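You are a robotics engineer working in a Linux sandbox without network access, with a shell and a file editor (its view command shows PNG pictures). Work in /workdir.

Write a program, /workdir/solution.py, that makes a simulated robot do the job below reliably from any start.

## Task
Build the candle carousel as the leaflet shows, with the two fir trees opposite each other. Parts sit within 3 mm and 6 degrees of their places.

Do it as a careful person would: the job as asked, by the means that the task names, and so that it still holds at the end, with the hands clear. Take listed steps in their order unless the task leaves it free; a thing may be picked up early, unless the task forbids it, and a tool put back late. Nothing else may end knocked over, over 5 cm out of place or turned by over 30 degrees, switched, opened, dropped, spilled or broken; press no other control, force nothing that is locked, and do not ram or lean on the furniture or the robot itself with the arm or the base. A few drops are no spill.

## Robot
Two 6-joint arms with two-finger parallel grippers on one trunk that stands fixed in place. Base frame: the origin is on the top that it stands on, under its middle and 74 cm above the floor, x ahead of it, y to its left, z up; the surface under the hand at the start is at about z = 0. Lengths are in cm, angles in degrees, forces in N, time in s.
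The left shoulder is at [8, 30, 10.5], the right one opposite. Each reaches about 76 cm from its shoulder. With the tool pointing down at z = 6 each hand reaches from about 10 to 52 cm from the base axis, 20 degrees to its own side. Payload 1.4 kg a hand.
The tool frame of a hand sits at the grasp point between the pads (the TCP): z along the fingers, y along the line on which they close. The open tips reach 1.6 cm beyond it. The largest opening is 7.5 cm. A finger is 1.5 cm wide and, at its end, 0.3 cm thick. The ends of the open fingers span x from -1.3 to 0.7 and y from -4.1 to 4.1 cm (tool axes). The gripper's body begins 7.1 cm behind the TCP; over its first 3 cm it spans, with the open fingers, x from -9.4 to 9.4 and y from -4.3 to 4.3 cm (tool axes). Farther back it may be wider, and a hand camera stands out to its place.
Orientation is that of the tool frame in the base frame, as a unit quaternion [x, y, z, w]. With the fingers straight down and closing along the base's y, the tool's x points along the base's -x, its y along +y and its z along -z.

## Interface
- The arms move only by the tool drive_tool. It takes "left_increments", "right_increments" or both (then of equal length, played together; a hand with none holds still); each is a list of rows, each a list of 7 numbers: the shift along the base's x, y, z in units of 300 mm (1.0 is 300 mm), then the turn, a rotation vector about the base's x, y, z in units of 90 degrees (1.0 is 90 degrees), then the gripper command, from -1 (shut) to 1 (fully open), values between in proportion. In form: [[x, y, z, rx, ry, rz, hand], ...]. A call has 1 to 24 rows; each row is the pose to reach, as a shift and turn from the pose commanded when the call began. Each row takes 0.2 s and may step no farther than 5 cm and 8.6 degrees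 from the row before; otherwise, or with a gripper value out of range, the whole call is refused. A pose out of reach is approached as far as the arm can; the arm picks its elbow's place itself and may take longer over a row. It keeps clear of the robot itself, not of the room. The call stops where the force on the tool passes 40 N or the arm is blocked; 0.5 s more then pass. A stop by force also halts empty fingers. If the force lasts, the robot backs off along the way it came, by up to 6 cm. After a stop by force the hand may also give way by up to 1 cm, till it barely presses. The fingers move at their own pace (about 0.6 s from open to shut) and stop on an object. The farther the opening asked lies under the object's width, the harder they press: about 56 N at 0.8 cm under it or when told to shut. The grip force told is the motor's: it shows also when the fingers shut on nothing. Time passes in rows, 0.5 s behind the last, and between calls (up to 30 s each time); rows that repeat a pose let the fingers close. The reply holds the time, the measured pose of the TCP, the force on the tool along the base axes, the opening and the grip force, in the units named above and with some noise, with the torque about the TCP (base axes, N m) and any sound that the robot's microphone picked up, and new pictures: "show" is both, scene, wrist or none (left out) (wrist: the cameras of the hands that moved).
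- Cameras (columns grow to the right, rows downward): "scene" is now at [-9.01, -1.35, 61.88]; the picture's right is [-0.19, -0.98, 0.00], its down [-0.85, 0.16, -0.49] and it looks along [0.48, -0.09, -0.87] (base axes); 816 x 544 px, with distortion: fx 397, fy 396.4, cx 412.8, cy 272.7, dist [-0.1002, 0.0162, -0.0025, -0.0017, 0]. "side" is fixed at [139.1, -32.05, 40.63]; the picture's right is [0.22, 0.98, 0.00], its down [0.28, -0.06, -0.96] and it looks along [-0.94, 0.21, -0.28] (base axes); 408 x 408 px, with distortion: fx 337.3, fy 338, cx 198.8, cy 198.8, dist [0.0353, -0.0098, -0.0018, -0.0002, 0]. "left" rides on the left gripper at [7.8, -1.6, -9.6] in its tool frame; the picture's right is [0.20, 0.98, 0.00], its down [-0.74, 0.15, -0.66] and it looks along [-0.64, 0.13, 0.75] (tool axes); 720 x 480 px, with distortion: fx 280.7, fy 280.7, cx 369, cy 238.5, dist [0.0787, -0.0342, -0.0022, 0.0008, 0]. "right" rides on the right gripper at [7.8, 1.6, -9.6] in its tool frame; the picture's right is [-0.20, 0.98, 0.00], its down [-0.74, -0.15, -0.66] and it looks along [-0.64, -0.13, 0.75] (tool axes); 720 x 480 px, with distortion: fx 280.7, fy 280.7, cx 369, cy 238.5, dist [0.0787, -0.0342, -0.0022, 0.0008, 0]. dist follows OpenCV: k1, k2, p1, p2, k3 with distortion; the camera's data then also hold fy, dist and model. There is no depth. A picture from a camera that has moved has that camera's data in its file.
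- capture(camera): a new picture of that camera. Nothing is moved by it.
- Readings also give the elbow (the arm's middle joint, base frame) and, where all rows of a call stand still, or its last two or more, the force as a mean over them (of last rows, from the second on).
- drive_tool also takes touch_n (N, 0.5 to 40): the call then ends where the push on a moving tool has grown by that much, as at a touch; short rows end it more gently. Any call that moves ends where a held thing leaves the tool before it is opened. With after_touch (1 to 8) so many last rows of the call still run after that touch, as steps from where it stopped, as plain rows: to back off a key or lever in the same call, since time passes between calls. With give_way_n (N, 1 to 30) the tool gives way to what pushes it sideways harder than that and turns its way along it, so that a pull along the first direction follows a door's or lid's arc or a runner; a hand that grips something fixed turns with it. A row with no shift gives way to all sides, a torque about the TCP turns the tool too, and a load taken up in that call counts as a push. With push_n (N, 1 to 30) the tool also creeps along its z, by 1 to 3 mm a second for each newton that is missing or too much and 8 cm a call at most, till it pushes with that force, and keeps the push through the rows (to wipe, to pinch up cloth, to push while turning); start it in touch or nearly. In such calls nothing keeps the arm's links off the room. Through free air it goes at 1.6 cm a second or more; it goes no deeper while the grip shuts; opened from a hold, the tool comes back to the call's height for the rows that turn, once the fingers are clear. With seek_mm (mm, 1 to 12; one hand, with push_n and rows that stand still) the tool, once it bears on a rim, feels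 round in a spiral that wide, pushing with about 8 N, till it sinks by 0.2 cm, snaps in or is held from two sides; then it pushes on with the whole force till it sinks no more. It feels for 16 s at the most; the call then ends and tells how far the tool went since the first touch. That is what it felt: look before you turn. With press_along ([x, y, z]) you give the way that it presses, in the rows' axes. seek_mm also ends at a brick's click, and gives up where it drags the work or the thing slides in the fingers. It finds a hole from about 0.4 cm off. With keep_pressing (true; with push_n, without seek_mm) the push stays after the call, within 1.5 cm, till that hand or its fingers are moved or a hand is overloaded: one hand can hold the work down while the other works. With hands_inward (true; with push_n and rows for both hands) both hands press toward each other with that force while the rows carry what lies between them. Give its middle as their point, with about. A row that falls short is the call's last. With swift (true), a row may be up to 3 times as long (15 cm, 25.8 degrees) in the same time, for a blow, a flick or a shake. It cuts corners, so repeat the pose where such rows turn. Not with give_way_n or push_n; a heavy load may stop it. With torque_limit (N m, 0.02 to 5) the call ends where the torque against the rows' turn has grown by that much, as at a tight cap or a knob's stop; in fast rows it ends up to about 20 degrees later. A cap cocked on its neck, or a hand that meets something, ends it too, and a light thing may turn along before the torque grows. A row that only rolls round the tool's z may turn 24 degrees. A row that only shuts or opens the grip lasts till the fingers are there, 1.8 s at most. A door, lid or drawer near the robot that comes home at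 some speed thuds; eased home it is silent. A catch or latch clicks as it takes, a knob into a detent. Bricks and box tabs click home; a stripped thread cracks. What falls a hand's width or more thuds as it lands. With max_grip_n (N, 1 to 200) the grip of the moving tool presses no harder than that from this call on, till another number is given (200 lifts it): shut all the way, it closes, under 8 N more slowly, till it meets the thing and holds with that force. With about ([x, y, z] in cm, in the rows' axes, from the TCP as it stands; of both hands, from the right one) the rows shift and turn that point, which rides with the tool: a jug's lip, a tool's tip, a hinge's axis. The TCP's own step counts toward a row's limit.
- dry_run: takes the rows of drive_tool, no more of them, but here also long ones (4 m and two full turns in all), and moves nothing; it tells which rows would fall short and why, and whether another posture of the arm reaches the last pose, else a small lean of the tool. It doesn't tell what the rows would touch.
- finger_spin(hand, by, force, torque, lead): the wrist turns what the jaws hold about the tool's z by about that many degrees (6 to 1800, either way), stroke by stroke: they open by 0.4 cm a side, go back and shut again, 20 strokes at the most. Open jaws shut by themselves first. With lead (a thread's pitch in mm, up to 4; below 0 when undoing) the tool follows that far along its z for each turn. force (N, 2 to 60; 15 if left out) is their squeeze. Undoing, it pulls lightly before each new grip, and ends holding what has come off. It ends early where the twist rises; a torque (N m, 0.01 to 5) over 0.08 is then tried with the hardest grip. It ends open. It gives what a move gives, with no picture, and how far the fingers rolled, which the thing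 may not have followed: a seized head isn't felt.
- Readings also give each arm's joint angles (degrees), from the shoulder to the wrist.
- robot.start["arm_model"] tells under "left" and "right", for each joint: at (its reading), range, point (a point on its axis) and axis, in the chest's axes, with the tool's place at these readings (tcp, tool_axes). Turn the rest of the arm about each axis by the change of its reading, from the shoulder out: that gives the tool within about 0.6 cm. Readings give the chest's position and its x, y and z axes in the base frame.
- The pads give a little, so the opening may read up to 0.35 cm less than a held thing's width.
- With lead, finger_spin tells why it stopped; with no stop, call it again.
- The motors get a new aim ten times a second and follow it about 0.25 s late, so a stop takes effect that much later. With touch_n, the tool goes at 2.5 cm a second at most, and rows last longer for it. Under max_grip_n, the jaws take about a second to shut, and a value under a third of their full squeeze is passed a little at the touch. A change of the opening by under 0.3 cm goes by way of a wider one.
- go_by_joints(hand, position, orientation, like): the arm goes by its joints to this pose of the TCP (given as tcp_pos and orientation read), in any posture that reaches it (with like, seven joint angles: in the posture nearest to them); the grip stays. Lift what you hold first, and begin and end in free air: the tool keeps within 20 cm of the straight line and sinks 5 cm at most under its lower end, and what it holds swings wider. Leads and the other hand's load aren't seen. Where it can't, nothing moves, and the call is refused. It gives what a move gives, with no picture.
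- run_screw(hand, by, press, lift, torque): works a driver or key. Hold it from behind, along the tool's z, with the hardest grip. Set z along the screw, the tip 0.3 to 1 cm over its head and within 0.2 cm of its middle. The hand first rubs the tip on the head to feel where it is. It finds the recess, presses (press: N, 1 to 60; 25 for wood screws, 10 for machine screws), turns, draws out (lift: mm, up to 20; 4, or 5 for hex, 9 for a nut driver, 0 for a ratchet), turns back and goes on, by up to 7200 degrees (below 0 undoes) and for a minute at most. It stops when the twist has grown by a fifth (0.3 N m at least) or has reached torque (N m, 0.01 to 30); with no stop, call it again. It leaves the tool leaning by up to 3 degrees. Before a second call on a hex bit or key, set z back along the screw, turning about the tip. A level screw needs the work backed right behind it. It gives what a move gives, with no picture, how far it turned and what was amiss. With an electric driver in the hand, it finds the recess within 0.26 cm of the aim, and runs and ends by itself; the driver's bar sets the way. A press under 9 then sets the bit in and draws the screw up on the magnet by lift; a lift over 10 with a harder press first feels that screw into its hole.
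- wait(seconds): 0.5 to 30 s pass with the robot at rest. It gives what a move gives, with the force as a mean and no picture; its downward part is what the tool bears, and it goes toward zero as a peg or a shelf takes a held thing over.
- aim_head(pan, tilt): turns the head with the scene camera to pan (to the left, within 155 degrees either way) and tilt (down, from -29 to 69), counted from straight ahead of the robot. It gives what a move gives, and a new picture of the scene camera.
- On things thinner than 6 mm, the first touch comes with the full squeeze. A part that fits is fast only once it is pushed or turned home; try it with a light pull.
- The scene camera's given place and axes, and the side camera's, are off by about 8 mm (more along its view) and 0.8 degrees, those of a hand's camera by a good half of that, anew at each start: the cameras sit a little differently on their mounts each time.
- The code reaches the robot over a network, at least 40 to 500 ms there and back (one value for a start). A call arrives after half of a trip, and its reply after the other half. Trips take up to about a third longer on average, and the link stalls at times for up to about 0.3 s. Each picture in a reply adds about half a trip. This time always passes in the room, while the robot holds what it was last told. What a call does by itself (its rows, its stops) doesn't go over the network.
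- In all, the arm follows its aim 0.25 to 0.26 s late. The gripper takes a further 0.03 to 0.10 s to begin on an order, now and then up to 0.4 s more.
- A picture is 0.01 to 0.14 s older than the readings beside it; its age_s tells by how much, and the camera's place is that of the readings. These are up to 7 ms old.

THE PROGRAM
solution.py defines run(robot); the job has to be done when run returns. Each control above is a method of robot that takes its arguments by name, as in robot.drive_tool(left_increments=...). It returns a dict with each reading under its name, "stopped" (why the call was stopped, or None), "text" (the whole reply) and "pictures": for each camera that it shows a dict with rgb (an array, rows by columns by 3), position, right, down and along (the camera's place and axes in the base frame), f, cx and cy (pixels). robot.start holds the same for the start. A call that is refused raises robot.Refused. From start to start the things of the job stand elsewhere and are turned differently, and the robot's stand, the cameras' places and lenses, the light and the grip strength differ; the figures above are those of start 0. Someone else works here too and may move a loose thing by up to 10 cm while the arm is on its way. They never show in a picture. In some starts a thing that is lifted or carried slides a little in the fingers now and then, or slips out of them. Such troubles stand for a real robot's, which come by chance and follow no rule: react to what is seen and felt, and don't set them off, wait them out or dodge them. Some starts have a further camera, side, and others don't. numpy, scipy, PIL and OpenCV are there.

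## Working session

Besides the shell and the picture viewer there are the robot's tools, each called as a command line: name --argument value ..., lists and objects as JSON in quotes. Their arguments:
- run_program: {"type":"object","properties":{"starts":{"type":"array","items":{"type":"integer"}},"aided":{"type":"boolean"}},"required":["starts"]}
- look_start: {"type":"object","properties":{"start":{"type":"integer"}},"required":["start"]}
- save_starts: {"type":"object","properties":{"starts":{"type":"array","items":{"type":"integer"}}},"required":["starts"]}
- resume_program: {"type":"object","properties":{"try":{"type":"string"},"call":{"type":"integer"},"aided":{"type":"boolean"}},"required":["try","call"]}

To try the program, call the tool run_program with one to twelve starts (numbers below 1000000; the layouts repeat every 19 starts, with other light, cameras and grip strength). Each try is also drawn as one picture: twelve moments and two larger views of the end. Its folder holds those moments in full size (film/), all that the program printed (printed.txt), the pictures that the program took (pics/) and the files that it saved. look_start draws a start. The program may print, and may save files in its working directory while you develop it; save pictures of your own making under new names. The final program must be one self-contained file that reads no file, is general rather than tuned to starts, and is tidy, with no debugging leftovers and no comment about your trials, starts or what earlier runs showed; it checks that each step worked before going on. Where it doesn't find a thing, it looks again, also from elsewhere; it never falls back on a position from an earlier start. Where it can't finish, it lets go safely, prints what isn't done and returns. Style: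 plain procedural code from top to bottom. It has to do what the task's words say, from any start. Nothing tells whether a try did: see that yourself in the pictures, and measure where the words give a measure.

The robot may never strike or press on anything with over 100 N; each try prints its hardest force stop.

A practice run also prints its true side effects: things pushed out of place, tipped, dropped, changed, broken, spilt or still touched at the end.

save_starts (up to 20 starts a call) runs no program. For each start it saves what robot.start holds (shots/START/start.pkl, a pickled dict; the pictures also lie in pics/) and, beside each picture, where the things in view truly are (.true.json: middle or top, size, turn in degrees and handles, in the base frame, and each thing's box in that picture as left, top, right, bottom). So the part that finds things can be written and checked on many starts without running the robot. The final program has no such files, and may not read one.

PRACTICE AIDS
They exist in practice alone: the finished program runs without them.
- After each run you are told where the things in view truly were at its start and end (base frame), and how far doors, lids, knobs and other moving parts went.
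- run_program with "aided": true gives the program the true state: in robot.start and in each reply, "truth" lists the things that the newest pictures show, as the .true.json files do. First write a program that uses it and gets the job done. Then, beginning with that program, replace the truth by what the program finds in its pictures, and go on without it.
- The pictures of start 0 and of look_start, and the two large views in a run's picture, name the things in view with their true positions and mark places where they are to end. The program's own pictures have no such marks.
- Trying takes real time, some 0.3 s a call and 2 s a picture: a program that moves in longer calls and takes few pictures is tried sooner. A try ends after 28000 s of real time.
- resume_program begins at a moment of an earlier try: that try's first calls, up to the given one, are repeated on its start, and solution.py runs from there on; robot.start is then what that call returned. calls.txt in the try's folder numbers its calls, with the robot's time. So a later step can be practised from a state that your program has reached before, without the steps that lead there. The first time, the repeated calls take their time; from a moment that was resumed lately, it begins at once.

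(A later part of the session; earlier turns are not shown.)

```bash
cd /workdir; cat src/e_look.py; cat w/harness.py
```

```text
# ---------------------------------------------------------------- looking

def named(job, name):
    return [thing for thing in job.things if thing.name == name]


def capture(job, camera, reply=None):
    """A view through a camera, which knows what the robot itself hides in it."""
    view = view_of((reply or job.robot.capture(camera=camera.name))["pictures"][camera.name], camera)
    view.hiders = [part for arm in job.arms for part in [arm.hand] + arm.fingers]
    balls = np.vstack([balls_now(arm) for arm in job.arms if arm.camera is not camera])
    view.balls = balls[balls[:, 3] > 0.75] + [0, 0, 0, 0.5 * (camera is job.head)]
    return view


def find_camera(job, arm, reply=None):
    """Find where the hand's camera sits, from the fingers in its picture."""
    edges = fit([capture(job, arm.camera, reply)], arm.fingers, [], [freedom(arm.camera, 0.45, 0.35)])
    return min(support(edges, finger)[0] for finger in arm.fingers) > 0.5


def look(job, arms, freedoms=()):
    """Take pictures with these hands, and fit the hands' poses and the freedoms to them."""
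    views, hands = [capture(job, arm.camera) for arm in arms], [hand_freedom(arm) for arm in arms]
    targets = [t for t in job.things if t.name == "mat" or min(length(place(t) - place(v.camera)) for v in views) < 55]
    if any(hub.parent and hub.parent.name == "turntable" for hub in named(job, "hub")):
        # Pillars and crossbar sway with the hub, and the vanes rock in their holes.
        targets = [t for t in targets if t.name not in ("pillar", "crossbar")]
        seated = [t for t in named(job, "vane") if any(t.parent is free.node for free in freedoms)]
        freedoms = list(freedoms) + [freedom(vane, 0, 1.2, pose((0, 0, 0.5))) for vane in seated]
    all_edges = fit(views, targets, job.things, hands + list(freedoms))
    for arm, free, edges in zip(arms, hands, all_edges):
        if edges.found.sum() > max(60, 0.3 * edges.weight.sum()):
            learn_errors(arm, arm.q, arm.hand.T, free)
        arm.hand.T = true_pose(arm, arm.q)
    return all_edges


def on_the_mat(thing, shift=0.2, turn=3):
    return freedom(thing, (shift, shift, 0), (0, 0, turn * (thing.name in PERIODS)))


def find_turn(views, thing, things):
    """Turn a thing about its axis, with all that it carries, to where the views show most of its edges."""
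    start, riders = thing.T, [t for t in things if rides_on(t, thing)]
    steps = (90 if len(riders) > 1 else PERIODS[thing.name]) // 6

    def found(angle):
        thing.T = start @ about_z(angle)
        return sum(edges.found.sum() - 0.3 * edges.weight.sum() for edges in measure(views, riders, things))
    angle = max(3 * np.arange(-steps, steps + 1), key=lambda angle: found(angle) - 0.02 * abs(angle))
    thing.T = start @ about_z(angle)
    return angle


def grid_round(T, half_length, half_width, step):
    x, y = np.meshgrid(np.arange(-half_length, half_length, step), np.arange(-half_width, half_width, step))
    return apply(T, np.c_[x.ravel(), y.ravel(), 0 * x.ravel()])


def candidates(views, sought, places, known, count):
    """The group as it might stand at the places: its things fitted to the views, and the share of their edges found."""
    name, found = sought.things[0].name, []
    turns = np.arange(0, PERIODS[name], 8) if name in ("crossbar", "vane", "rack") else 0
    for T in likely_poses(views, sought, places, turns, count):
        first = node(name, FORMS[name], None, T)
        things = [first] + [node(t.name, t.form, first, t.T) for t in sought.things[1:]]
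        edges = fit(views, things, known + things, [on_the_mat(first, 0.5, 5)])
        if name == "base":
            find_turn(views, first, known + things)
            edges = fit(views, things, known + things, [on_the_mat(first)])
        found.append(Record(things=things, share=support(edges, *things)[0]))
    return found


def best_candidate(views, sought, found):
    """The candidate whose colours and edges fit best, if they fit at all."""
    if not found:
        return []
    merits = likeness(views, sought, np.array([c.things[0].T for c in found])) + [c.share for c in found]
    return found[merits.argmax()].things if merits.max() > 0.75 else []


# ---------------------------------------------------------------- the first survey

def felt_seen(view):
    """The points of the largest patch of felt in a view, or None."""
    fits = COLOUR_FIT[:, colour_code(view.rgb)]
    felt = cv2.morphologyEx(((fits[FELT] > 0.6) & (view.rgb.mean(2) > 35)).astype(np.uint8), cv2.MORPH_OPEN, np.ones((3, 3)))
    _, labels, stats, _ = cv2.connectedComponentsWithStats(cv2.dilate(felt, np.ones((7, 7))))
    if len(stats) < 2 or stats[1:, 4].max() < 5000:
        return None
    rays, eye = rays_of(view, np.argwhere(felt & (labels == 1 + stats[1:, 4].argmax()))[::3, ::-1]), place(view.camera)
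    return eye + rays * ((MAT_TOP - eye[2]) / rays[:, 2:])


def aim_head(job, pan, tilt):
    reply = job.robot.aim_head(pan=float(pan), tilt=float(np.clip(tilt, -29, 69)))
    job.head.T = camera_pose(reply["pictures"]["scene"])
    return capture(job, job.head, reply)


def find_mat(job):
    """Turn the head to the mat and fit both to its outline. Returns that view."""
    for pan, tilt in ((0, 55), (40, 55), (-40, 55), (0, 35), (80, 55), (-80, 55)):
        felt = felt_seen(aim_head(job, pan, tilt))
        if felt is None:
            continue
        sight = (felt.min(0) + felt.max(0)) / 2 - place(job.head)
        view = aim_head(job, bearing(sight), bearing([length(sight[:2]), -sight[2]]))
        centre, size, angle = cv2.minAreaRect(felt_seen(view)[:, :2].astype(np.float32))
        mat = node("mat", FORMS["mat"], None, about_z(angle + 90 * (size[1] > size[0]), (*centre, MAT_TOP)))
        for shift in (1.5, 0.3):
            edges = fit([view], [mat], [mat], [on_the_mat(mat, shift, shift), freedom(job.head, 0.8, 0.7)])
        if support(edges, mat)[0] > 0.3:
            job.things = [mat]
            return view
    raise Trouble("the mat is not to be seen")


def find_kit(job, views):
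    """Find what is still missing of the kit. Tells whether it is complete."""
    mat = job.things[0]
    places = grid_round(mat.T, *(mat.form.high[:2] - 0.8), 0.8)
    for view in views:
        weigh_colours(view, job.things[1:])
    for sought, count in KIT:
        missing = count - len(named(job, sought.things[0].name))
        found = candidates(views, sought, places, job.things, 3 + 3 * missing) if missing else []
        for _ in range(missing):
            things = best_candidate(views, sought, found)
            job.things += things
            for thing in things:
                attach(thing, None)
                found = [c for c in found if length(middle(c.things[-1]) - middle(thing)) > 1.5]
            for view in views:
                blank_out(view, things)
    return all(len(named(job, sought.things[0].name)) == count for sought, count in KIT)


def find_leaflet(job, views):
    """The leaflet's board stands beside the mat and faces it; the arms have to keep clear of it."""
    mat, sought = job.things[0], ALONE["leaflet"]
    places = grid_round(mat.T, *(mat.form.high[:2] + 25), 1.0) * [1, 1, 0]
    places = places[distance_to(mat, places) > 0.5]
    to_mat = apply(mat.T, np.clip(apply(inverse(mat.T), places), mat.form.low, mat.form.high)) - places
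    for view in views:
        weigh_print(view, job.things[1:])
    rough = likely_poses(views, sought, places, bearing(to_mat.T)[:, None] + np.arange(-24, 25, 4), 8)
    poses = np.array([likely_poses(views, sought, grid_round(T, 2.4, 2.4, 0.4), bearing(T[:, 0]) + np.arange(-5, 6), 1)[0] for T in rough])
    merits = likeness(views, sought, poses) * len(views)
    if merits.max() > 0.9:
        job.fixtures.append(node("leaflet", FORMS["leaflet"], None, poses[merits.argmax()]))
    return merits.max() > 0.9


def snapshot(job, arm, T, earlier):
    """Look with a hand from the pose T, and keep the view as it is for later. The earlier views no longer
    count for a thing that has been moved meanwhile."""
    travel(job, arm, T)
    for thing in check_places(job):
        for view in earlier:
            view.outdated.append(thing)
    view, hand = look(job, [arm])[0].view, node("hand then", None, None, arm.hand.T)
    view.camera = node("camera then", None, hand, arm.camera.T)
    view.hiders = [node("hider", part.form, hand, inverse(hand.T) @ world(part)) for part in view.hiders]
    view.arm, view.q = arm, arm.q
    return view


def draw_map(job, scene, shots):
    """Fit all things and all views to each other, and learn the arms' errors anew from that."""
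    for name in ("turntable", "hub"):
        find_turn(shots, named(job, name)[0], job.things)
    for shift in (0.3, 0.1):
        hands = [freedom(view.camera.parent, shift, 1.5 * shift) for view in shots]
        things = [on_the_mat(thing, shift, 0.3 if thing.name == "mat" else 3) for thing in job.things]
        fit([scene] + shots, job.things, job.things, things + hands + [freedom(job.head, shift, shift)])
    for arm in job.arms:
        arm.sightings = []
    for view, free in zip(shots, hands):
        learn_errors(view.arm, view.q, free.node.T, free)
    take_reading(job, job.reply)


def view_pose(arm, spot, turn, distance, height):
    """The hand's pose whose camera sees the spot just clear of the fingers, from so far and so high."""
    heading = heading_to(arm, spot) + turn
    T = tool_pose((0, 0, 0), heading, 66 - np.degrees(np.arctan2(height, distance)))
    return pose(spot + about_z(heading)[:3, :3] @ [-distance, 0, height] - apply(T, arm.camera.T[:3, 3])) @ T


def survey(job):
    """Raise the hands, then find the mat, the kit and the leaflet with the head and from several places of the hands."""
    for arm in job.arms:
        seen = find_camera(job, arm, job.robot.start)
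        arm.rest = tool_pose(place(arm.hand) * [1, 1, 0] + [0, 0, REST_HEIGHT], heading_to(arm, place(arm.hand)), 35)
        slide(job, arm, arm.rest, step=2)
        if not seen:
            find_camera(job, arm)
    views = [find_mat(job)]
    find_kit(job, views)
    for arm in job.arms:
        turn = heading_to(arm, place(job.things[0])) - heading_to(arm, place(arm.hand))
        views.append(snapshot(job, arm, swung_round(arm, arm.rest, turn), views))
    complete, leaflet = find_kit(job, views), find_leaflet(job, views)
    for arm in job.arms:
        near = [place(t) for t in job.things[1:] if length(place(t) - arm.points[0]) < length(place(t) - other(job, arm).points[0])]
        for spot, turns in ((np.median(near or [place(job.things[0])], axis=0), (0, 20, -20)), (place(job.things[1]), (25, -25, 0))):
            poses = [view_pose(arm, spot, turn, distance, height) for turn in turns for height in (15, 20, 25) for distance in (22, 16)]
            for T in poses:
                if room_at(arm, [T], hand_balls(arm, OPEN), obstacles(job, arm)) > 2.5:
                    views.append(snapshot(job, arm, T, views))
                    break
    if not leaflet:
        find_leaflet(job, views)
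    if not (complete or any(find_kit(job, [view]) for view in views[1:])):
        raise Trouble("parts of the kit are not to be seen")
    draw_map(job, views[0], views[1:])


# ---------------------------------------------------------------- things that have been moved

def find_again(job, thing, views, reach):
    """Seek a thing within reach of where it was. Tells whether it was found."""
    known, sought = [t for t in job.things if not rides_on(t, thing)], ALONE[thing.name]
    for view in views:
        weigh_colours(view, known[1:])
    places = grid_round(pose((*place(thing)[:2], MAT_TOP)), reach, reach, 0.6)
    found = best_candidate(views, sought, candidates(views, sought, places[distance_to(known[0], places) < 3], known, 6))
    if found:
        period = PERIODS.get(thing.name, 360)
        turn = bearing(world(thing)[:, 0]) - bearing(found[0].T[:, 0])
        attach(thing, None, found[0].T @ about_z(turn - wrap(turn, period) * (thing.name in ("base", "crossbar", "vane"))))
    return bool(found)


def is_missing(all_edges, thing):
    share, expected = support(all_edges, thing)
    return expected > 10 and share < 0.25


def go_to_rest(job):
    for arm in job.arms:
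        if length(place(arm.hand) - arm.rest[:3, 3]) > 2:
            travel(job, arm, arm.rest)


def seek(job, thing, views):
    """Find a thing that is not where it was; if these views don't show it, look again with the arms out of the way."""
    if find_again(job, thing, views, 12):
        return
    go_to_rest(job)
    if not find_again(job, thing, [capture(job, job.head)], 25):
        raise Trouble(f"the {thing.name} is not to be seen")


def check_places(job):
    """See with the head whether all that stands loose is still where it was. Returns what has moved."""
    loose = [t for t in job.things if t.parent is None and (t.name in GRIPS or t.name == "base")]
    view, before = capture(job, job.head), [place(thing) for thing in loose]
    edges = measure([view], loose, job.things)
    for thing in loose:
        if is_missing(edges, thing):
            seek(job, thing, [view])
    return [thing for thing, at in zip(loose, before) if length(place(thing) - at) > 0.6]

exec(open('/workdir/w/util.py').read())
LOGF=open('log.txt','a');DEV=Record(calls=0,truth=None,last=None,seen={},job=None,t0=time.time())
def log(*a): print(f'[{DEV.calls}]',*a,file=LOGF,flush=True)
class Spy:
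    def __init__(s,r): s._r=r;s.start=r.start;s.Refused=r.Refused
    def __getattr__(s,n):
        f=getattr(s._r,n)
        def g(**k):
            r=f(**k);DEV.calls+=1;DEV.last=r
            if r.get('truth'): DEV.truth=r['truth']
            if r.get('stopped') or 'out of reach' in r['text'] or 'sound' in r['text']: log('STOPPED',n,r.get('stopped'),[l for l in r['text'].split('\n') if not l.startswith(('left_','right_','chest','head','time','left joints','right joints'))])
            return r
        return g
def truth_of(name):
    return ' '.join(f"<{t['centre']} {t['yaw']:.0f} t{t['tilt']} {t['foot_top_z']}>" for t in DEV.truth or [] if name in t['name'] and (len([u for u in DEV.truth if name in u['name']])<2 or t['foot_top_z'][0]>1.2))
def deg(t): return t*np.repeat([1,57.3],3)
def off(part,seat): o=off_seat(part,seat);return f'b{o.beside:.2f} z{o.over:.2f} a{o.angle:.1f}'
def wrap_fn(name):
    def d(f): g=globals()[name];globals()[name]=lambda *a,**k:f(g,*a,**k)
    return d
@wrap_fn('look')
def _(g,job,arms,freedoms=()):
    before=[x.hand.T.copy() for x in arms];F=[f.node.T.copy() for f in freedoms];E=g(job,arms,freedoms);tag=sys._getframe(2).f_code.co_name
    for x,B,e in zip(arms,before,E):
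        draw(e.view,E,f'v{DEV.calls:03d}{x.side[0]}.jpg',box=(0,0,720,400),flip=True)
        log('look',tag,x.side,'found',int(e.found.sum()),'of',int(e.weight.sum()),'moved',deg(twist_between(B,x.hand.T)),'rest',deg(x.last_miss))
    if freedoms: log(' ',tag,*[f"{f.node.name[:5]}{deg(twist_between(T,f.node.T)).round(2)[[0,1,2]]}{np.degrees(length(twist_between(T,f.node.T)[3:])):.1f} s{support(E,f.node)[0]:.2f}/{support(E,f.node)[1]:.0f}" for f,T in list(zip(freedoms,F))[-2:]])
    return E
@wrap_fn('press')
def _(g,job,plan,seat,h,w=0):
    b=off(plan.part,seat);r=g(job,plan,seat,h,w);log('press',b,'>',round(h,2),'w'*bool(w),'>',off(plan.part,seat),job.reply[plan.arm.side+'_contact_force']);return r
@wrap_fn('choose')
def _(g,job,seats):
    p=g(job,seats);s=p.seat;log('PLAN',p.part.name,place(p.part)[:2].round(1),p.arm.side,'pitch',p.pitch,'turn',round(p.turn),'at',p.at[0],'put',round(p.put or 0),'room',round(p.room,2),'seat',seat_pose(s)[:2,3].round(1));return p
@wrap_fn('set_fingers')
def _(g,job,arm,o,**k):
    g(job,arm,o,**k)
    if o==0: log('shut',arm.side,arm.gap,job.reply[arm.side+'_grasp_force'])
@wrap_fn('sits')
def _(g,job,part,seat):
    r=g(job,part,seat);log('SITS' if r else 'NOT SITTING',part.name,off(part,seat),truth_of(part.name),'t',job.reply['time_s'],'real',round(time.time()-DEV.t0));return r
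@wrap_fn('turn_carrier')
def _(g,job,c,a):
    y=bearing(world(c)[:,0]);t=truth_of(c.name);g(job,c,a);log('TURNED',c.name,round(a),round(wrap(bearing(world(c)[:,0])-y)),t,truth_of(c.name))
@wrap_fn('find_again')
def _(g,job,t,views,reach):
    p=place(t);r=g(job,t,views,reach);log('FIND AGAIN',t.name,[v.camera.name for v in views],r,p.round(1),place(t).round(1),truth_of(t.name));return r
@wrap_fn('measure')
def _(g,views,targets,things):
    E=g(views,targets,things)
    if sys._getframe(2).f_code.co_name=='check_places':
        S=sorted((round(support(E,t)[0],2),round(support(E,t)[1]),t.name) for t in targets if support(E,t)[1]>10);log('check',S[:2])
        if S and S[0][0]<.3: draw(views[0],E,f'v{DEV.calls:03d}s.jpg')
    return E
@wrap_fn('recover')
def _(g,job,plan):
    log('TROUBLE',sys.exc_info()[1]);g(job,plan)
@wrap_fn('fill_a_seat')
def _(g,job,seats):
    DEV.job=job;checkpoint(job);g(job,seats)
@wrap_fn('draw_map')
def _(g,job,scene,shots):
    def err(tag):
        TR=true_layout();G=TR[1].T@about_z(180*(abs(wrap(bearing(job.things[1].T[:3,0])-135))>90))@inverse(job.things[1].T)
        log(tag,job.things[1].T[:2,3],' '.join(f"{t.name[:4]} {min(length(u.T[:2,3]-(G@t.T)[:2,3]) for u in TR if u.name==t.name):.2f}" for t in job.things if 'ring' not in t.name),[(f.T[:2,3],round(bearing(f.T[:,0]))) for f in job.fixtures[1:]])
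    err('MAP0');g(job,scene,shots);err('MAP');A=job.things+job.fixtures[1:]
    for k,v in enumerate([scene]+shots): draw(v,measure([v],A,A),f'm{k}.jpg',flip=k>0)
@wrap_fn('plan_path')
def _(g,job,arm,goal,gap):
    try: return g(job,arm,goal,gap)
    except Trouble:
        around,in_hand=obstacles(job,arm),hand_balls(arm,max(gap,arm.gap),held(arm))
        for q in(arm.q,goal):
            B=arm_balls(arm,q,in_hand);T=true_pose(arm,q)
            log('NOPATH',arm.side,q.round(),T[:3,3],[(t.name,round(c,2)) for t in around[0] for c in[(distance_to(t,B[:,:3])-B[:,3]).min()] if c<2],'other',round(clearance(B,([],around[1])),2))
        raise
Record.__reduce__=lambda s:(SimpleNamespace,(),s.__dict__)
class Unp(pickle.Unpickler):
    def find_class(s,m,n): return Record if n=='SimpleNamespace' else super().find_class(m,n)
def checkpoint(job):
    r=job.robot;job.robot=None;rep=job.reply;job.reply=None;pickle.dump((job,DEV.calls),open(f'ck{DEV.calls}.pkl','wb'));job.robot=r;job.reply=rep;log('CHECKPOINT')
def restore(robot,path):
    job,DEV.calls=Unp(open(path if path[0]=='/' else '/workdir/runs/'+path,'rb')).load();job.robot=robot
    for t in job.things+job.fixtures: t.form=FORMS.get(t.name,t.form)
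    for new,old in zip(sum(steps_of(job),[]),sum(job.steps,[])): old.__dict__.update({k:v for k,v in new.__dict__.items() if k!='part'})
    if 'left_tcp_pos' in robot.start: take_reading(job,robot.start)
    else: job.reply=dict(time_s=0)
    return job
_run=run
def run(robot):
    import traceback
    try: globals().get('run_',_run)(Spy(robot))
    except Exception as e: log('CRASH',traceback.format_exc()[-1800:].replace('\n','\n[%d]'%DEV.calls));print('CRASH',repr(e)[:200])
@wrap_fn('slide_mat')
def _(g,job,goal):
    log('SLIDE',place(job.things[0]),goal,truth_of('base'));g(job,goal);log('SLID',place(job.things[0]),round(bearing(job.things[0].T[:,0]),1),place(job.things[1]),truth_of('base'),truth_of('hub'))
@wrap_fn('follow')
def _(g,job,arm,poses):
    r=g(job,arm,poses);f=sys._getframe(2).f_code.co_name
    if f in('slide_mat','tip_in','lift_free'): log('follow',f,deg(twist_between(poses[-1],arm.hand.T)).round(2),job.reply[arm.side+'_contact_force'])
    return r
@wrap_fn('lift_free')
def _(g,job,plan): g(job,plan);log('lifted',off(plan.part,plan.origin))
@wrap_fn('look_at_seat')
def _(g,job,plan,seat):
    g(job,plan,seat)
    if seat.carrier.name=='hub':
        c=apply(inverse(seat_pose(seat))@world(plan.part),(-VANE_PEG,VANE_PEG,0))-[-VANE_PEG,VANE_PEG,seat.top];H=world(seat.carrier)
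        log('corner',c,'hub',(middle(seat.carrier)-place(job.things[1]))[:2],round(bearing(H[:,0]),1),'t',round(lean(H),1),(np.array(next((t['centre'] for t in DEV.truth or [] if 'hub' in t['name']),[0,0]))[:2]-np.array(next((t['centre'] for t in DEV.truth or [] if 'base' in t['name']),[0,0]))[:2]),truth_of('hub')[-26:])
```

```bash
cd /workdir; cat src/b_parts.py; cat w/util.py; cat w/x0.py; cat mk
```

```text
# ---------------------------------------------------------------- the parts, each with its origin under its middle

def circle(radius, bearings):
    return [(radius * np.cos(a), radius * np.sin(a)) for a in np.radians(bearings)]


def dome(radius, height, middle, start=-90, count=7):
    return [(round(radius * np.cos(a), 3), middle + height * np.sin(a)) for a in np.radians(np.linspace(start, 90, count))]


MAT_TOP = 0.7
BASE_TOP = 2.38
CUPS = circle(7.58, [45, 135, 225, 315])
SOCKETS = circle(6.79, [0, 180])
DISC_TOP = 2.48
PEGS = circle(3.1, [45, 135, 225, 315])
HUB_TOP = 2.54
HOLE_RING = 2.24
VANE_PEG = 0.29
RACK_WIDTH = 4.09
PILLAR_HALF = [(0, 0), (0.49, 0), (0.49, 1.2), (0.9, 1.2), (0.9, 1.79), (0.66, 2.27), (0.87, 2.79), (0.69, 3.33)]
BLADE = [(3.18, 0.885), (7.87, 2.305), (9.09, 1.7), (9.695, 0), (9.09, -1.7), (7.87, -2.305), (3.18, -0.885)]
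# The leaflet's board leans back on its stand. Its drawings: middle (across, up) and half their width and height.
BOARD = pose(rotation=turned([0, -np.radians(30), 0]))
DRAWINGS = [(-15.3, 22.2, 4.6, 2.6), (-5.2, 20.7, 2.5, 1.6), (5, 19.8, 4, 1.2), (15, 21.3, 2.6, 1.8), (-15.3, 11.4, 2.6, 1.6),
            (-5.1, 11.4, 2.6, 1.6), (5, 13.7, 1.5, 1.5), (15.3, 12, 2, 2), (-10, 3, 2.6, 2.2), (10.1, 4.9, 3.5, 3.5)]

FORMS = dict(
    mat=shape(box(FELT, (-37.74, 37.74), (-16.28, 16.28), (-0.1, 0)), box(OAK, (-37.74, 37.74), (-16.28, 16.28), (-MAT_TOP, -0.1))),
    base=shape(
        lathe(WALNUT, [(0, 0.69), (9.44, 0.69), (9.6, 0.96), (9.6, 1.62), (9.36, BASE_TOP), (0, BASE_TOP)]),
        lathe(BRASS, [(0.87, BASE_TOP), (0.87, 4.09), (0.5, 4.09), (0.33, 3.89, HOLE), (0.33, 2.5), (0, 2.5)]),
        *[lathe(BRASS, [(1.48, 2.56), (1.02, 2.56), (1.02, 3.83), (0.93, 3.83), (0.72, 3.66, HOLE), (0.72, 2.5), (0, 2.5)], at) for at in CUPS],
        *[lathe(WALNUT, [(1.13, BASE_TOP), (1.13, 3.75), (0.52, 3.75, HOLE), (0.52, 2.5), (0, 2.5)], at) for at in SOCKETS]),
    turntable=shape(
        lathe(STEEL, [(0, 0), (0.31, 0), (0.31, 1.99, WHITE), (4.7, 1.99), (4.7, DISC_TOP), (0.75, DISC_TOP, PINE),
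                      (0.75, 9.14), (0.31, 9.73, STEEL), (0.31, 17.1), (0, 17.1)]),
        *[lathe(PINE, [(0.28, DISC_TOP), (0.28, 3.2), (0, 3.2)], at) for at in PEGS]),
    tree=shape(lathe(PINE, [(0, 0), (1.08, 0), (1.08, 1.09, TREE), (1.22, 1.09), (0.72, 2.57), (1.01, 2.57),
                            (0.47, 3.92), (0.79, 3.92), (0, 5.6)])),
    snowman=shape(lathe(PINE, [(0, 0), (1.08, 0), (1.08, 1.09), (0.3, 1.09)]),
                  lathe(WHITE, dome(1.19, 1.46, 1.84)), lathe(WHITE, dome(0.87, 0.94, 3.51)),
                  lathe(BLACK, [(0, 4.27), (0.85, 4.27), (0.85, 4.39), (0.56, 4.39), (0.56, 5.3), (0, 5.3)])),
    toadstool=shape(lathe(WHITE, [(0, 0), (1.09, 0), (1.09, 0.94), (0.75, 1.49), (0.75, 2.75), (1.28, 2.75)]),
                    lathe(RED, dome(1.28, 1.45, 2.75, 0, 5))),
    candle=shape(lathe(RED, [(0, 0), (0.7, 0), (0.7, 6.36), (0.1, 7.07), (0, 7.07)])),
    pillar=shape(lathe(PINE, PILLAR_HALF + [(0.76, 6.95)] + [(r, 13.9 - z) for r, z in PILLAR_HALF[::-1]])),
    crossbar=shape(box(WALNUT, (-8.4, 8.4), (-1.2, 1.2), (0, 1.2)),
                   *[lathe(HOLE, [(r, 1.205), (0, 1.205)], (x, 0)) for x, r in ((-6.8, 0.53), (0, 0.35), (6.8, 0.53))]),
    hub=shape(lathe(WALNUT, [(0, 0), (3.1, 0), (3.1, HUB_TOP), (0.79, HUB_TOP), (0.79, 4.33), (0.37, 4.9), (0, 4.9)]),
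              *[box(HOLE, (1.95, 2.56), (-0.305, 0.305), (2, HUB_TOP + 0.005), about_z(a)) for a in range(0, 360, 60)]),
    vane=shape(box(PINE, (-0.49, 3.72), (-0.57, 0.57), (0.93, 2.05)), box(PINE, (-VANE_PEG, VANE_PEG), (-VANE_PEG, VANE_PEG), (0, 0.93)),
               block(PINE, apply(pose((0, 0, 1.47), turned([np.radians(29.6), 0, 0])),
                                 [(x, y, z) for x, y in BLADE for z in (-0.082, 0.082)]))),
    stand=shape(lathe(OAK, [(2.35, 0), (2.35, 1.5), (0, 1.5)])),
    candle_ring=shape(lathe(OAK, [(1.29, 0), (1.29, 1.15), (0.81, 1.15), (0.81, 0.01)])),
    pillar_ring=shape(lathe(OAK, [(1.29, 0), (1.29, 1.35), (0.6, 1.35)])),
    rack=shape(box(OAK, (-1.12, 2.97), (-9.02, 9.02), (0, 1.38))),
    leaflet=shape(
        box(WHITE, (-0.1, 0), (-21.2, 21.2), (0, 30.5), BOARD),
        block(UNKNOWN, [(x, y, z) for x, z in ((-0.2, 0), (-15.3, 26.2), (-18, 0)) for y in (-21.1, 21.1)]),
        *[block(INK, apply(BOARD, [(x, u + a * c, v + b * s) for c, s in circle(1, range(0, 360, 45)) for x in (0, 0.05)]))
          for u, v, a, b in DRAWINGS]),
    post=shape(lathe(BLACK, [(0, 0), (4.5, 0), (4.5, 12), (2.5, 12), (2.5, 70), (0, 70)])),
)
FORMS["mat"].coarse = 50


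def group(*members):
    """Things that are sought together: the name of each and its place in the frame of the first."""
    things = [node(name, FORMS[name], None, pose(at)) for name, at in members]
    corners = np.vstack([apply(t.T, [t.form.low, t.form.high]) for t in things])
    return Record(things=things, middle=(corners.min(0) + corners.max(0)) / 2, size=length(np.ptp(corners, axis=0)), templates={})


ALONE = {name: group((name, 0)) for name in FORMS}
# The kit as it is laid out, the plainest to see first, and how many there are of each.
KIT = [(ALONE["base"], 1), (group(("stand", 0), ("turntable", 0)), 1),
       (group(("rack", 0), *[("vane", (0, y, 0.42)) for y in (-7, 0, 7)]), 2), (ALONE["crossbar"], 1), (ALONE["hub"], 1),
       (group(("candle_ring", 0), ("candle", 0)), 4), (group(("pillar_ring", 0), ("pillar", (0, 0, 0.17))), 2),
       (ALONE["toadstool"], 1), (ALONE["snowman"], 1), (ALONE["tree"], 2)]
# The turn after which a thing that is not round looks the same again.
PERIODS = dict(mat=180, base=180, turntable=90, crossbar=180, hub=60, vane=360, rack=360)


# ---------------------------------------------------------------- the gripper, in the tool frame

# Sections through a finger: height z, its far and near edge in x, its thickness.
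FINGER = [(1.6, -0.63, 0.59, 0.25), (-1.2, -2.76, 0.59, 0.76), (-3.6, -4.6, 0.59, 1.76), (-4.8, -9.4, 0.59, 2.4), (-6.4, -9.4, 0.59, 2.4)]


def finger_form(side):
    """A finger whose pad lies in the plane y = 0. Only the edges near its tip are there to be matched."""
    sections = [np.array([(far, 0, z), (near, 0, z), (near, side * thick, z), (far, side * thick, z)]) for z, far, near, thick in FINGER]
    form = shape(*[block(BLACK, np.r_[a, b]) for a, b in zip(sections, sections[1:])])
    outward = unit(np.array([(-1.0, -side, 0), (1, -side, 0), (1, side, 0), (-1, side, 0)]))
    tip = sections[0]
    form.lines = np.array([np.r_[sections[i][k], sections[i + 1][k], outward[k]] for i in (0, 1) for k in range(4) if i == 0 or k == 2]
                          + [np.r_[tip[k - 1], tip[k], UP] for k in range(4)])
    return form


PALM = shape(box(BLACK, (-9.4, 0.6), (-4.6, 4.6), (-8.6, -5.4)), lathe(BLACK, [(0, -28), (3.2, -28), (3.2, -8.6), (0, -8.6)], (-4.5, 0)))


def row_of_balls(a, b, radius):
    ends = np.array([[*a, np.ravel(radius)[0]], [*b, np.ravel(radius)[-1]]], float)
    return np.linspace(*ends, 2 + int(length(ends[1, :3] - ends[0, :3]) / max(ends[:, 3].mean(), 0.4)))


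def finger_balls():
    """Balls (x, y, z, radius) along the rim of a finger with its pad at y = 0."""
    rows = []
    for (z0, far0, near0, thick0), (z1, far1, near1, thick1) in zip(FINGER, FINGER[1:]):
        r0, r1 = thick0 / 2, thick1 / 2
        for x0, x1 in ((far0 + r0, far1 + r1), (near0 - r0, near1 - r1), ((far0 + near0) / 2, (far1 + near1) / 2)):
            rows.append(row_of_balls((x0, r0, z0 - r0), (x1, r1, z1 - r1), (r0, r1)))
    return np.vstack(rows)


FINGER_BALLS = finger_balls()
PALM_BALLS = np.vstack([row_of_balls((x, -3.4, -7.5), (x, 3.4, -7.5), 1.3) for x in (-8.3, -5.8, -3.2, -0.7)]
                       + [row_of_balls((-4.5, 0, -10), (-4.5, 0, -18), 3.1)])
import json,pickle,glob,os,time,sys
np.set_printoptions(suppress=True,linewidth=170,precision=2)
def loadpic(path):
    c=json.load(open(path[:-4]+'.json')); c['rgb']=cv2.imread(path)[:,:,::-1].copy(); return c
def draw(view,all_edges,path=None,sc=2,box=None,flip=False):
    a=cv2.resize((255*(np.clip(view.rgb[:,:,::-1],0,255)/255)**.8).astype(np.uint8),None,fx=sc,fy=sc,interpolation=cv2.INTER_CUBIC)
    for e in all_edges:
        if e.view is not view or not len(e.owner): continue
        px=(project(view,edge_points(e))+.5)*sc-.5; f=getattr(e,'found',e.weight)/e.weight
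        for p,w in zip(px,f): cv2.circle(a,tuple(np.rint(p*8).astype(int)),6,(0,255,255) if w>.4 else (255,0,255),-1,cv2.LINE_AA,3)
    if box: a=a[box[1]*sc:box[3]*sc,box[0]*sc:box[2]*sc]
    if flip: a=a[::-1,::-1]
    if path: cv2.imwrite(path,a)
    return a
def tile(ims,cols,path):
    H=max(a.shape[0] for a in ims);W=max(a.shape[1] for a in ims)
    o=np.zeros(((len(ims)+cols-1)//cols*H,cols*W,3),np.uint8)
    for i,a in enumerate(ims): o[i//cols*H:i//cols*H+a.shape[0],i%cols*W:i%cols*W+a.shape[1]]=a
    cv2.imwrite(path,o)
def true_layout():
    N=[];add=lambda n,x,y,z=.7,a=135:N.append(node(n,FORMS[n],None,about_z(a,(x,y,z))))
    add('mat',43.1,-7.75);add('base',41,-9.9);add('turntable',23.3,-2.8);add('stand',23.3,-2.8)
    add('tree',35.4,7.1);add('tree',31.5,11);add('snowman',27.6,14.8);add('toadstool',23.7,18.7)
    for x,y in[(40.7,12.4),(36.8,16.3),(32.9,20.2),(29,24)]: add('candle',x,y);add('candle_ring',x,y)
    for x,y in[(15.6,2.8),(11.3,7.1)]: add('pillar',x,y,.9);add('pillar_ring',x,y)
    add('crossbar',24.4,8.8);add('hub',59.04,-7.4)
    for cx,cy in((70.75,-17.6),(60.52,-27.87)):
        for k in(-1,0,1): add('vane',cx+4.95*k,cy-4.95*k,1.1,-135)
        add('rack',cx,cy,.7,-135)
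    return N
def dev_job(robot,start=None):
    start=start or robot.start
    job=Record(robot=robot,things=true_layout(),fixtures=[node('post',shape(lathe(BLACK,[(0,0),(6,0),(6,12),(3,12),(3,70),(0,70)])))],arms=[make_arm(start,s) for s in('left','right')])
    take_reading(job,start);return job
def named(job,n): return [t for t in job.things if t.name==n]
#!/bin/bash
cd /workdir; cat src/*.py w/harness.py "$@" > solution.py
```

```bash
cd /workdir; grep -h "SITS\|NOT SIT" runs/021_start3/log.txt runs/021_start17/log.txt | cut -c1-60,130-200 | head -40; cat src/a_geom.py | sed -n 1,227p
```

```text
[61] SITS turntable b0.03 z0.00 a0.1 <[41.0, -9.9, 11.7] 107
[107] SITS tree b0.02 z0.06 a0.5 <[38.1, -11.5, 8.3] 118 t3 
[143] SITS snowman b0.01 z0.04 a0.3 <[39.3, -7.1, 8.1] 75 t3
[195] SITS toadstool b0.04 z0.04 a0.9 <[38.2, -11.3, 7.6] 82
[242] SITS tree b0.05 z0.06 a0.3 <[38.4, -11.5, 8.4] 101 t0 
[275] SITS candle b0.05 z-0.00 a0.2 <[48.6, -9.9, 6.6] 35 t0
[308] SITS candle b0.06 z-0.01 a0.4 <[41.0, -17.5, 6.6] 103 86
[338] SITS candle b0.04 z0.02 a0.4 <[41.0, -17.5, 6.6] 103 t.6] 35 t0 [3.1, 10.1]> t 561.3 real 1373
[373] SITS candle b0.06 z0.03 a0.9 <[41.0, -17.5, 6.6] 103 t.6] 113 t0 [3.1, 10.1]> <[48.6, -9.9, 6.6] 35 t0 [3.1, 10.1]> t 611.1 r
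[405] SITS pillar b0.06 z-0.01 a0.3 <[45.9, -14.7, 10.3] 94 
[441] SITS pillar b0.06 z-0.01 a0.1 <[45.9, -14.7, 10.3] 94 1819
[491] SITS crossbar b0.08 z-0.03 a0.6 <[41.1, -10.0, 16.6] 1
[522] SITS hub b0.03 z-0.04 a0.2 <[41.0, -9.9, 21.1] 121 t0 
[605] SITS vane b0.09 z0.04 a3.0  t 901.9 real 2420
[745] NOT SITTING vane b0.29 z0.05 a6.0  t 1053.3 real 2921
[775] SITS vane b0.14 z0.10 a5.3  t 1089.6 real 3034
[65] SITS turntable b0.03 z-0.00 a0.1 <[41.0, -9.9, 11.7] 10
[110] SITS toadstool b0.01 z0.02 a0.6 <[38.2, -11.6, 7.5] 13
[145] SITS tree b0.01 z0.05 a0.4 <[39.2, -7.3, 8.3] 136 t3 [
[193] SITS tree b0.01 z0.06 a0.2 <[38.1, -11.4, 8.3] 136 t3 
[235] SITS snowman b0.02 z0.05 a0.1 <[38.4, -11.5, 8.2] 101 
[268] SITS candle b0.04 z0.00 a0.2 <[48.7, -9.9, 6.6] 46 t0 
[303] SITS candle b0.09 z0.03 a0.7 <[41.1, -17.5, 6.6] 100 t8
[338] SITS candle b0.01 z0.03 a0.5 <[41.1, -17.5, 6.6] 100 t.6] 46 t0 [3.1, 10.1]> t 578.9 real 1401
[371] SITS candle b0.02 z0.05 a0.1 <[41.1, -17.5, 6.6] 100 t.6] 114 t0 [3.1, 10.1]> <[48.7, -9.9, 6.6] 46 t0 [3.1, 10.1]> t 630.5 r
[407] SITS pillar b0.02 z-0.01 a0.2 <[45.9, -14.7, 10.3] 101
[439] SITS pillar b0.03 z0.02 a0.0 <[45.9, -14.7, 10.3] 101 1911
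[480] SITS crossbar b0.09 z-0.01 a0.1 <[41.0, -9.9, 16.6] 13
[510] SITS hub b0.03 z-0.04 a0.5 <[41.0, -9.9, 21.1] 134 t0 
[547] SITS vane b0.03 z0.04 a4.4  t 885.4 real 2349
[618] NOT SITTING vane b0.13 z0.02 a7.3  t 985.0 real 2673
[667] NOT SITTING vane b0.27 z-0.61 a2.6  t 1038.9 real 2837
from types import SimpleNamespace

import cv2
import numpy as np
from scipy.spatial import ConvexHull
from scipy.spatial.distance import cdist
from scipy.spatial.transform import Rotation

UP = np.array([0.0, 0.0, 1.0])


class Record(SimpleNamespace):
    """A bundle of named values that equals only itself."""
    __eq__, __ne__, __hash__ = object.__eq__, object.__ne__, object.__hash__


# ---------------------------------------------------------------- poses

def pose(place=(0, 0, 0), rotation=np.eye(3)):
    T = np.eye(4)
    T[:3, :3], T[:3, 3] = rotation, place
    return T


def turned(vector):
    """Rotation matrix of a rotation vector in radians."""
    return cv2.Rodrigues(np.array(vector, float))[0]


def turn_of(rotation):
    return Rotation.from_matrix(rotation[:3, :3]).as_rotvec()


def about_z(degrees, place=(0, 0, 0)):
    return pose(place, turned(UP * np.radians(degrees)))


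def inverse(T):
    return pose(-T[:3, :3].T @ T[:3, 3], T[:3, :3].T)


def apply(T, points):
    return np.asarray(points, float) @ T[:3, :3].T + T[:3, 3]


def length(v):
    return np.sqrt((np.asarray(v) ** 2).sum(-1))


def unit(v):
    return v / (length(v)[..., None] + 1e-12)


def bearing(v):
    return np.degrees(np.arctan2(v[1], v[0]))


def wrap(degrees, period=360):
    return (degrees + period / 2) % period - period / 2


def lean(T):
    """Angle in degrees between a pose's z axis and the vertical."""
    return np.degrees(np.arccos(np.clip(T[2, 2], -1, 1)))


# ---------------------------------------------------------------- shapes

UNKNOWN, FELT, TREE, WALNUT, PINE, OAK, BRASS, RED, WHITE, STEEL, INK, BLACK, HOLE = range(13)


def lathe(stuff, profile, at=(0, 0)):
    """A turned surface. The profile runs outward, up and inward in (radius, height);
    a third entry changes the material from that point on."""
    bands = []
    for a, b in zip(profile, profile[1:]):
        stuff = a[2] if len(a) > 2 else stuff
        bands.append([*at, a[0], a[1], b[0], b[1], stuff])
    bands = np.array(bands, float)
    run = unit(bands[:, 4:6] - bands[:, 2:4])
    out = np.c_[run[:, 1], -run[:, 0]]
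    corner_out = unit(np.r_[out[:1], out] + np.r_[out, out[-1:]])
    rings = [[*at, p[0], p[1], *n] for p, n in zip(profile, corner_out) if p[0] > 0]
    return dict(bands=bands, rings=np.array(rings))


def block(stuff, corners):
    """The convex solid round these corners."""
    corners = np.array(corners, float)
    hull = ConvexHull(corners)
    lines = []
    for i, triangle in enumerate(hull.simplices):
        for k, j in enumerate(hull.neighbors[i]):
            n, m = hull.equations[i, :3], hull.equations[j, :3]
            if i < j and n @ m < 0.9999:
                a, b = sorted(np.delete(triangle, k))
                lines.append((a, b, np.r_[corners[a], corners[b], unit(n + m)]))
    planes = hull.equations[np.unique(hull.equations.round(4) + 0.0, axis=0, return_index=True)[1]]
    return dict(blocks=[(planes, stuff)], lines=np.array([line[2] for line in sorted(lines, key=lambda l: l[:2])]))


def box(stuff, xs, ys, zs, T=np.eye(4)):
    return block(stuff, apply(T, [(x, y, z) for x in xs for y in ys for z in zs]))


def shape(*pieces):
    s = Record(blocks=[b for p in pieces for b in p.get("blocks", [])])
    for key, width in (("bands", 7), ("rings", 6), ("lines", 9)):
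        setattr(s, key, np.vstack([p.get(key, np.zeros((0, width))) for p in pieces]))
    reach = s.rings[:, 2:3] * [1, 1, 0]
    ends = np.vstack([s.rings[:, [0, 1, 3]] + reach, s.rings[:, [0, 1, 3]] - reach,
                      s.bands[:, [0, 1, 5]], s.lines[:, :3], s.lines[:, 3:6]])
    s.low, s.high = ends.min(0), ends.max(0)
    return s


def node(name, form=None, parent=None, T=np.eye(4)):
    """A thing or a camera, with its pose T in the frame of whatever carries it."""
    return Record(name=name, form=form, parent=parent, T=T.copy())


def world(n):
    return n.T if n.parent is None else world(n.parent) @ n.T


def place(n):
    return world(n)[:3, 3]


def rides_on(n, carrier):
    return n is not None and (n is carrier or rides_on(n.parent, carrier))


def middle(n):
    return apply(world(n), (n.form.low + n.form.high) / 2)


def attach(n, parent, T=None):
    """Hang n on another carrier, at the world pose T (by default where it is)."""
    T = world(n) if T is None else T
    n.parent, n.T = parent, T if parent is None else inverse(world(parent)) @ T


def hit_bands(bands, eye, rays):
    """Distance along every ray to every band of a turned surface."""
    x, y, r0, z0, r1, z1 = bands[:, :6].T
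    ex, ey, dx, dy, dz = eye[0] - x, eye[1] - y, rays[:, :1], rays[:, 1:2], rays[:, 2:]
    flat = np.abs(z1 - z0) < 1e-3
    slope = (r1 - r0) / np.where(flat, 1, z1 - z0)
    radius = r0 + slope * (eye[2] - z0)
    a = dx * dx + dy * dy - (slope * dz) ** 2
    b = ex * dx + ey * dy - radius * slope * dz
    with np.errstate(invalid="ignore", divide="ignore"):
        root = np.sqrt(b * b - a * (ex * ex + ey * ey - radius * radius))
        t = np.where(flat, (z0 - eye[2]) / dz, (-b - np.sign(z1 - z0) * root) / a)
        along = np.where(flat, (np.hypot(ex + t * dx, ey + t * dy) - r0) / (r1 - r0),
                         (eye[2] + t * dz - z0) / (z1 - z0))
        return np.where((t > 0) & (along >= 0) & (along <= 1), t, np.inf)


def cast(things, eye, rays):
    """What the rays from eye meet first: distance, material, surface normal and index of the thing."""
    far, stuff = np.full(len(rays), np.inf), np.zeros(len(rays), int)
    normal, owner = np.zeros((len(rays), 3)), np.full(len(rays), -1)
    for index, thing in enumerate(things):
        T, form = world(thing), thing.form
        e, d = apply(inverse(T), eye), rays @ T[:3, :3] + 1e-12
        a, b = (form.low - 0.01 - e) / d, (form.high + 0.01 - e) / d
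        ids = np.flatnonzero(np.maximum(np.minimum(a, b).max(1), 0) < np.maximum(a, b).min(1))
        if not len(ids):
            continue
        d, hits = d[ids], []
        if len(form.bands):
            t = hit_bands(form.bands, e, d)
            band, t = form.bands[t.argmin(1)], t.min(1)
            out = unit(e[:2] + np.minimum(t, 1e3)[:, None] * d[:, :2] - band[:, :2])
            hits.append((t, band[:, 6], unit(np.c_[out * (band[:, 5:6] - band[:, 3:4]), band[:, 2] - band[:, 4]])))
        for planes, material in form.blocks:
            speed = d @ planes[:, :3].T
            t = -(planes[:, :3] @ e + planes[:, 3]) / np.where(speed == 0, 1e-12, speed)
            enter, leave = np.where(speed < 0, t, -np.inf), np.where(speed >= 0, t, np.inf).min(1)
            t = enter.max(1)
            hits.append((np.where((t > 0) & (t < leave), t, np.inf), np.full(len(t), material),
                         planes[enter.argmax(1), :3]))
        for t, material, n in hits:
            won = t < far[ids]
            k = ids[won]
            far[k], stuff[k], normal[k], owner[k] = t[won], material[won], n[won] @ T[:3, :3].T, index
    return far, stuff, normal, owner


def spread(counts):
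    """For curves with so many samples each: every sample's curve and its share of the way along."""
    curve = np.repeat(np.arange(len(counts)), counts)
    return curve, (np.arange(len(curve)) - (np.cumsum(counts) - counts)[curve] + 0.5) / counts[curve]


def outline(form, eye, step):
    """Samples of a shape's creases and silhouette as seen from eye: points, tangents, outward normals."""
    x, y, r0, z0, r1, z1 = form.bands[:, :6].T
    out = unit(np.c_[z1 - z0, r0 - r1])
    cosine = (out[:, 0] * r0 + out[:, 1] * (z0 - eye[2])) / (out[:, 0] * np.hypot(eye[0] - x, eye[1] - y) + 1e-9)
    lines = [form.lines]
    for side in (-1, 1):
        angle = np.arctan2(eye[1] - y, eye[0] - x) + side * np.arccos(np.clip(cosine, -1, 1))
        c, s = np.cos(angle), np.sin(angle)
        lines.append(np.c_[x + r0 * c, y + r0 * s, z0, x + r1 * c, y + r1 * s, z1,
                           out[:, 0] * c, out[:, 0] * s, out[:, 1]][(np.abs(cosine) < 1) & (out[:, 0] > 0)])
    lines = np.vstack(lines)
    way = lines[:, 3:6] - lines[:, :3]
    i, share = spread(np.round(length(way) / step).astype(int))
    j, angle = spread(np.round(2 * np.pi * form.rings[:, 2] / step).astype(int))
    ring, c, s = form.rings[j].T, np.cos(2 * np.pi * angle), np.sin(2 * np.pi * angle)
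    return (np.r_[lines[i, :3] + share[:, None] * way[i], np.c_[ring[0] + ring[2] * c, ring[1] + ring[2] * s, ring[3]]],
            np.r_[unit(way)[i], np.c_[-s, c, 0 * c]],
            np.r_[lines[i, 6:], np.c_[ring[4] * c, ring[4] * s, ring[5]]])


def distance_to(thing, points):
    """How far the points lie outside a thing, whose holes count as filled."""
    form, p = thing.form, apply(inverse(world(thing)), points)
    x, y, r0, z0, r1, z1 = form.bands[:, :6].T
    beside = np.hypot(p[:, :1] - x, p[:, 1:2] - y) - np.maximum(r0, r1)
    beyond = np.maximum(np.minimum(z0, z1) - p[:, 2:], p[:, 2:] - np.maximum(z0, z1))
    apart = [np.where((beside > 0) & (beyond > 0), np.hypot(beside, beyond), np.maximum(beside, beyond))]
    apart += [(p @ planes[:, :3].T + planes[:, 3]).max(1, keepdims=True) for planes, _ in form.blocks]
    return np.hstack(apart).min(1)
```

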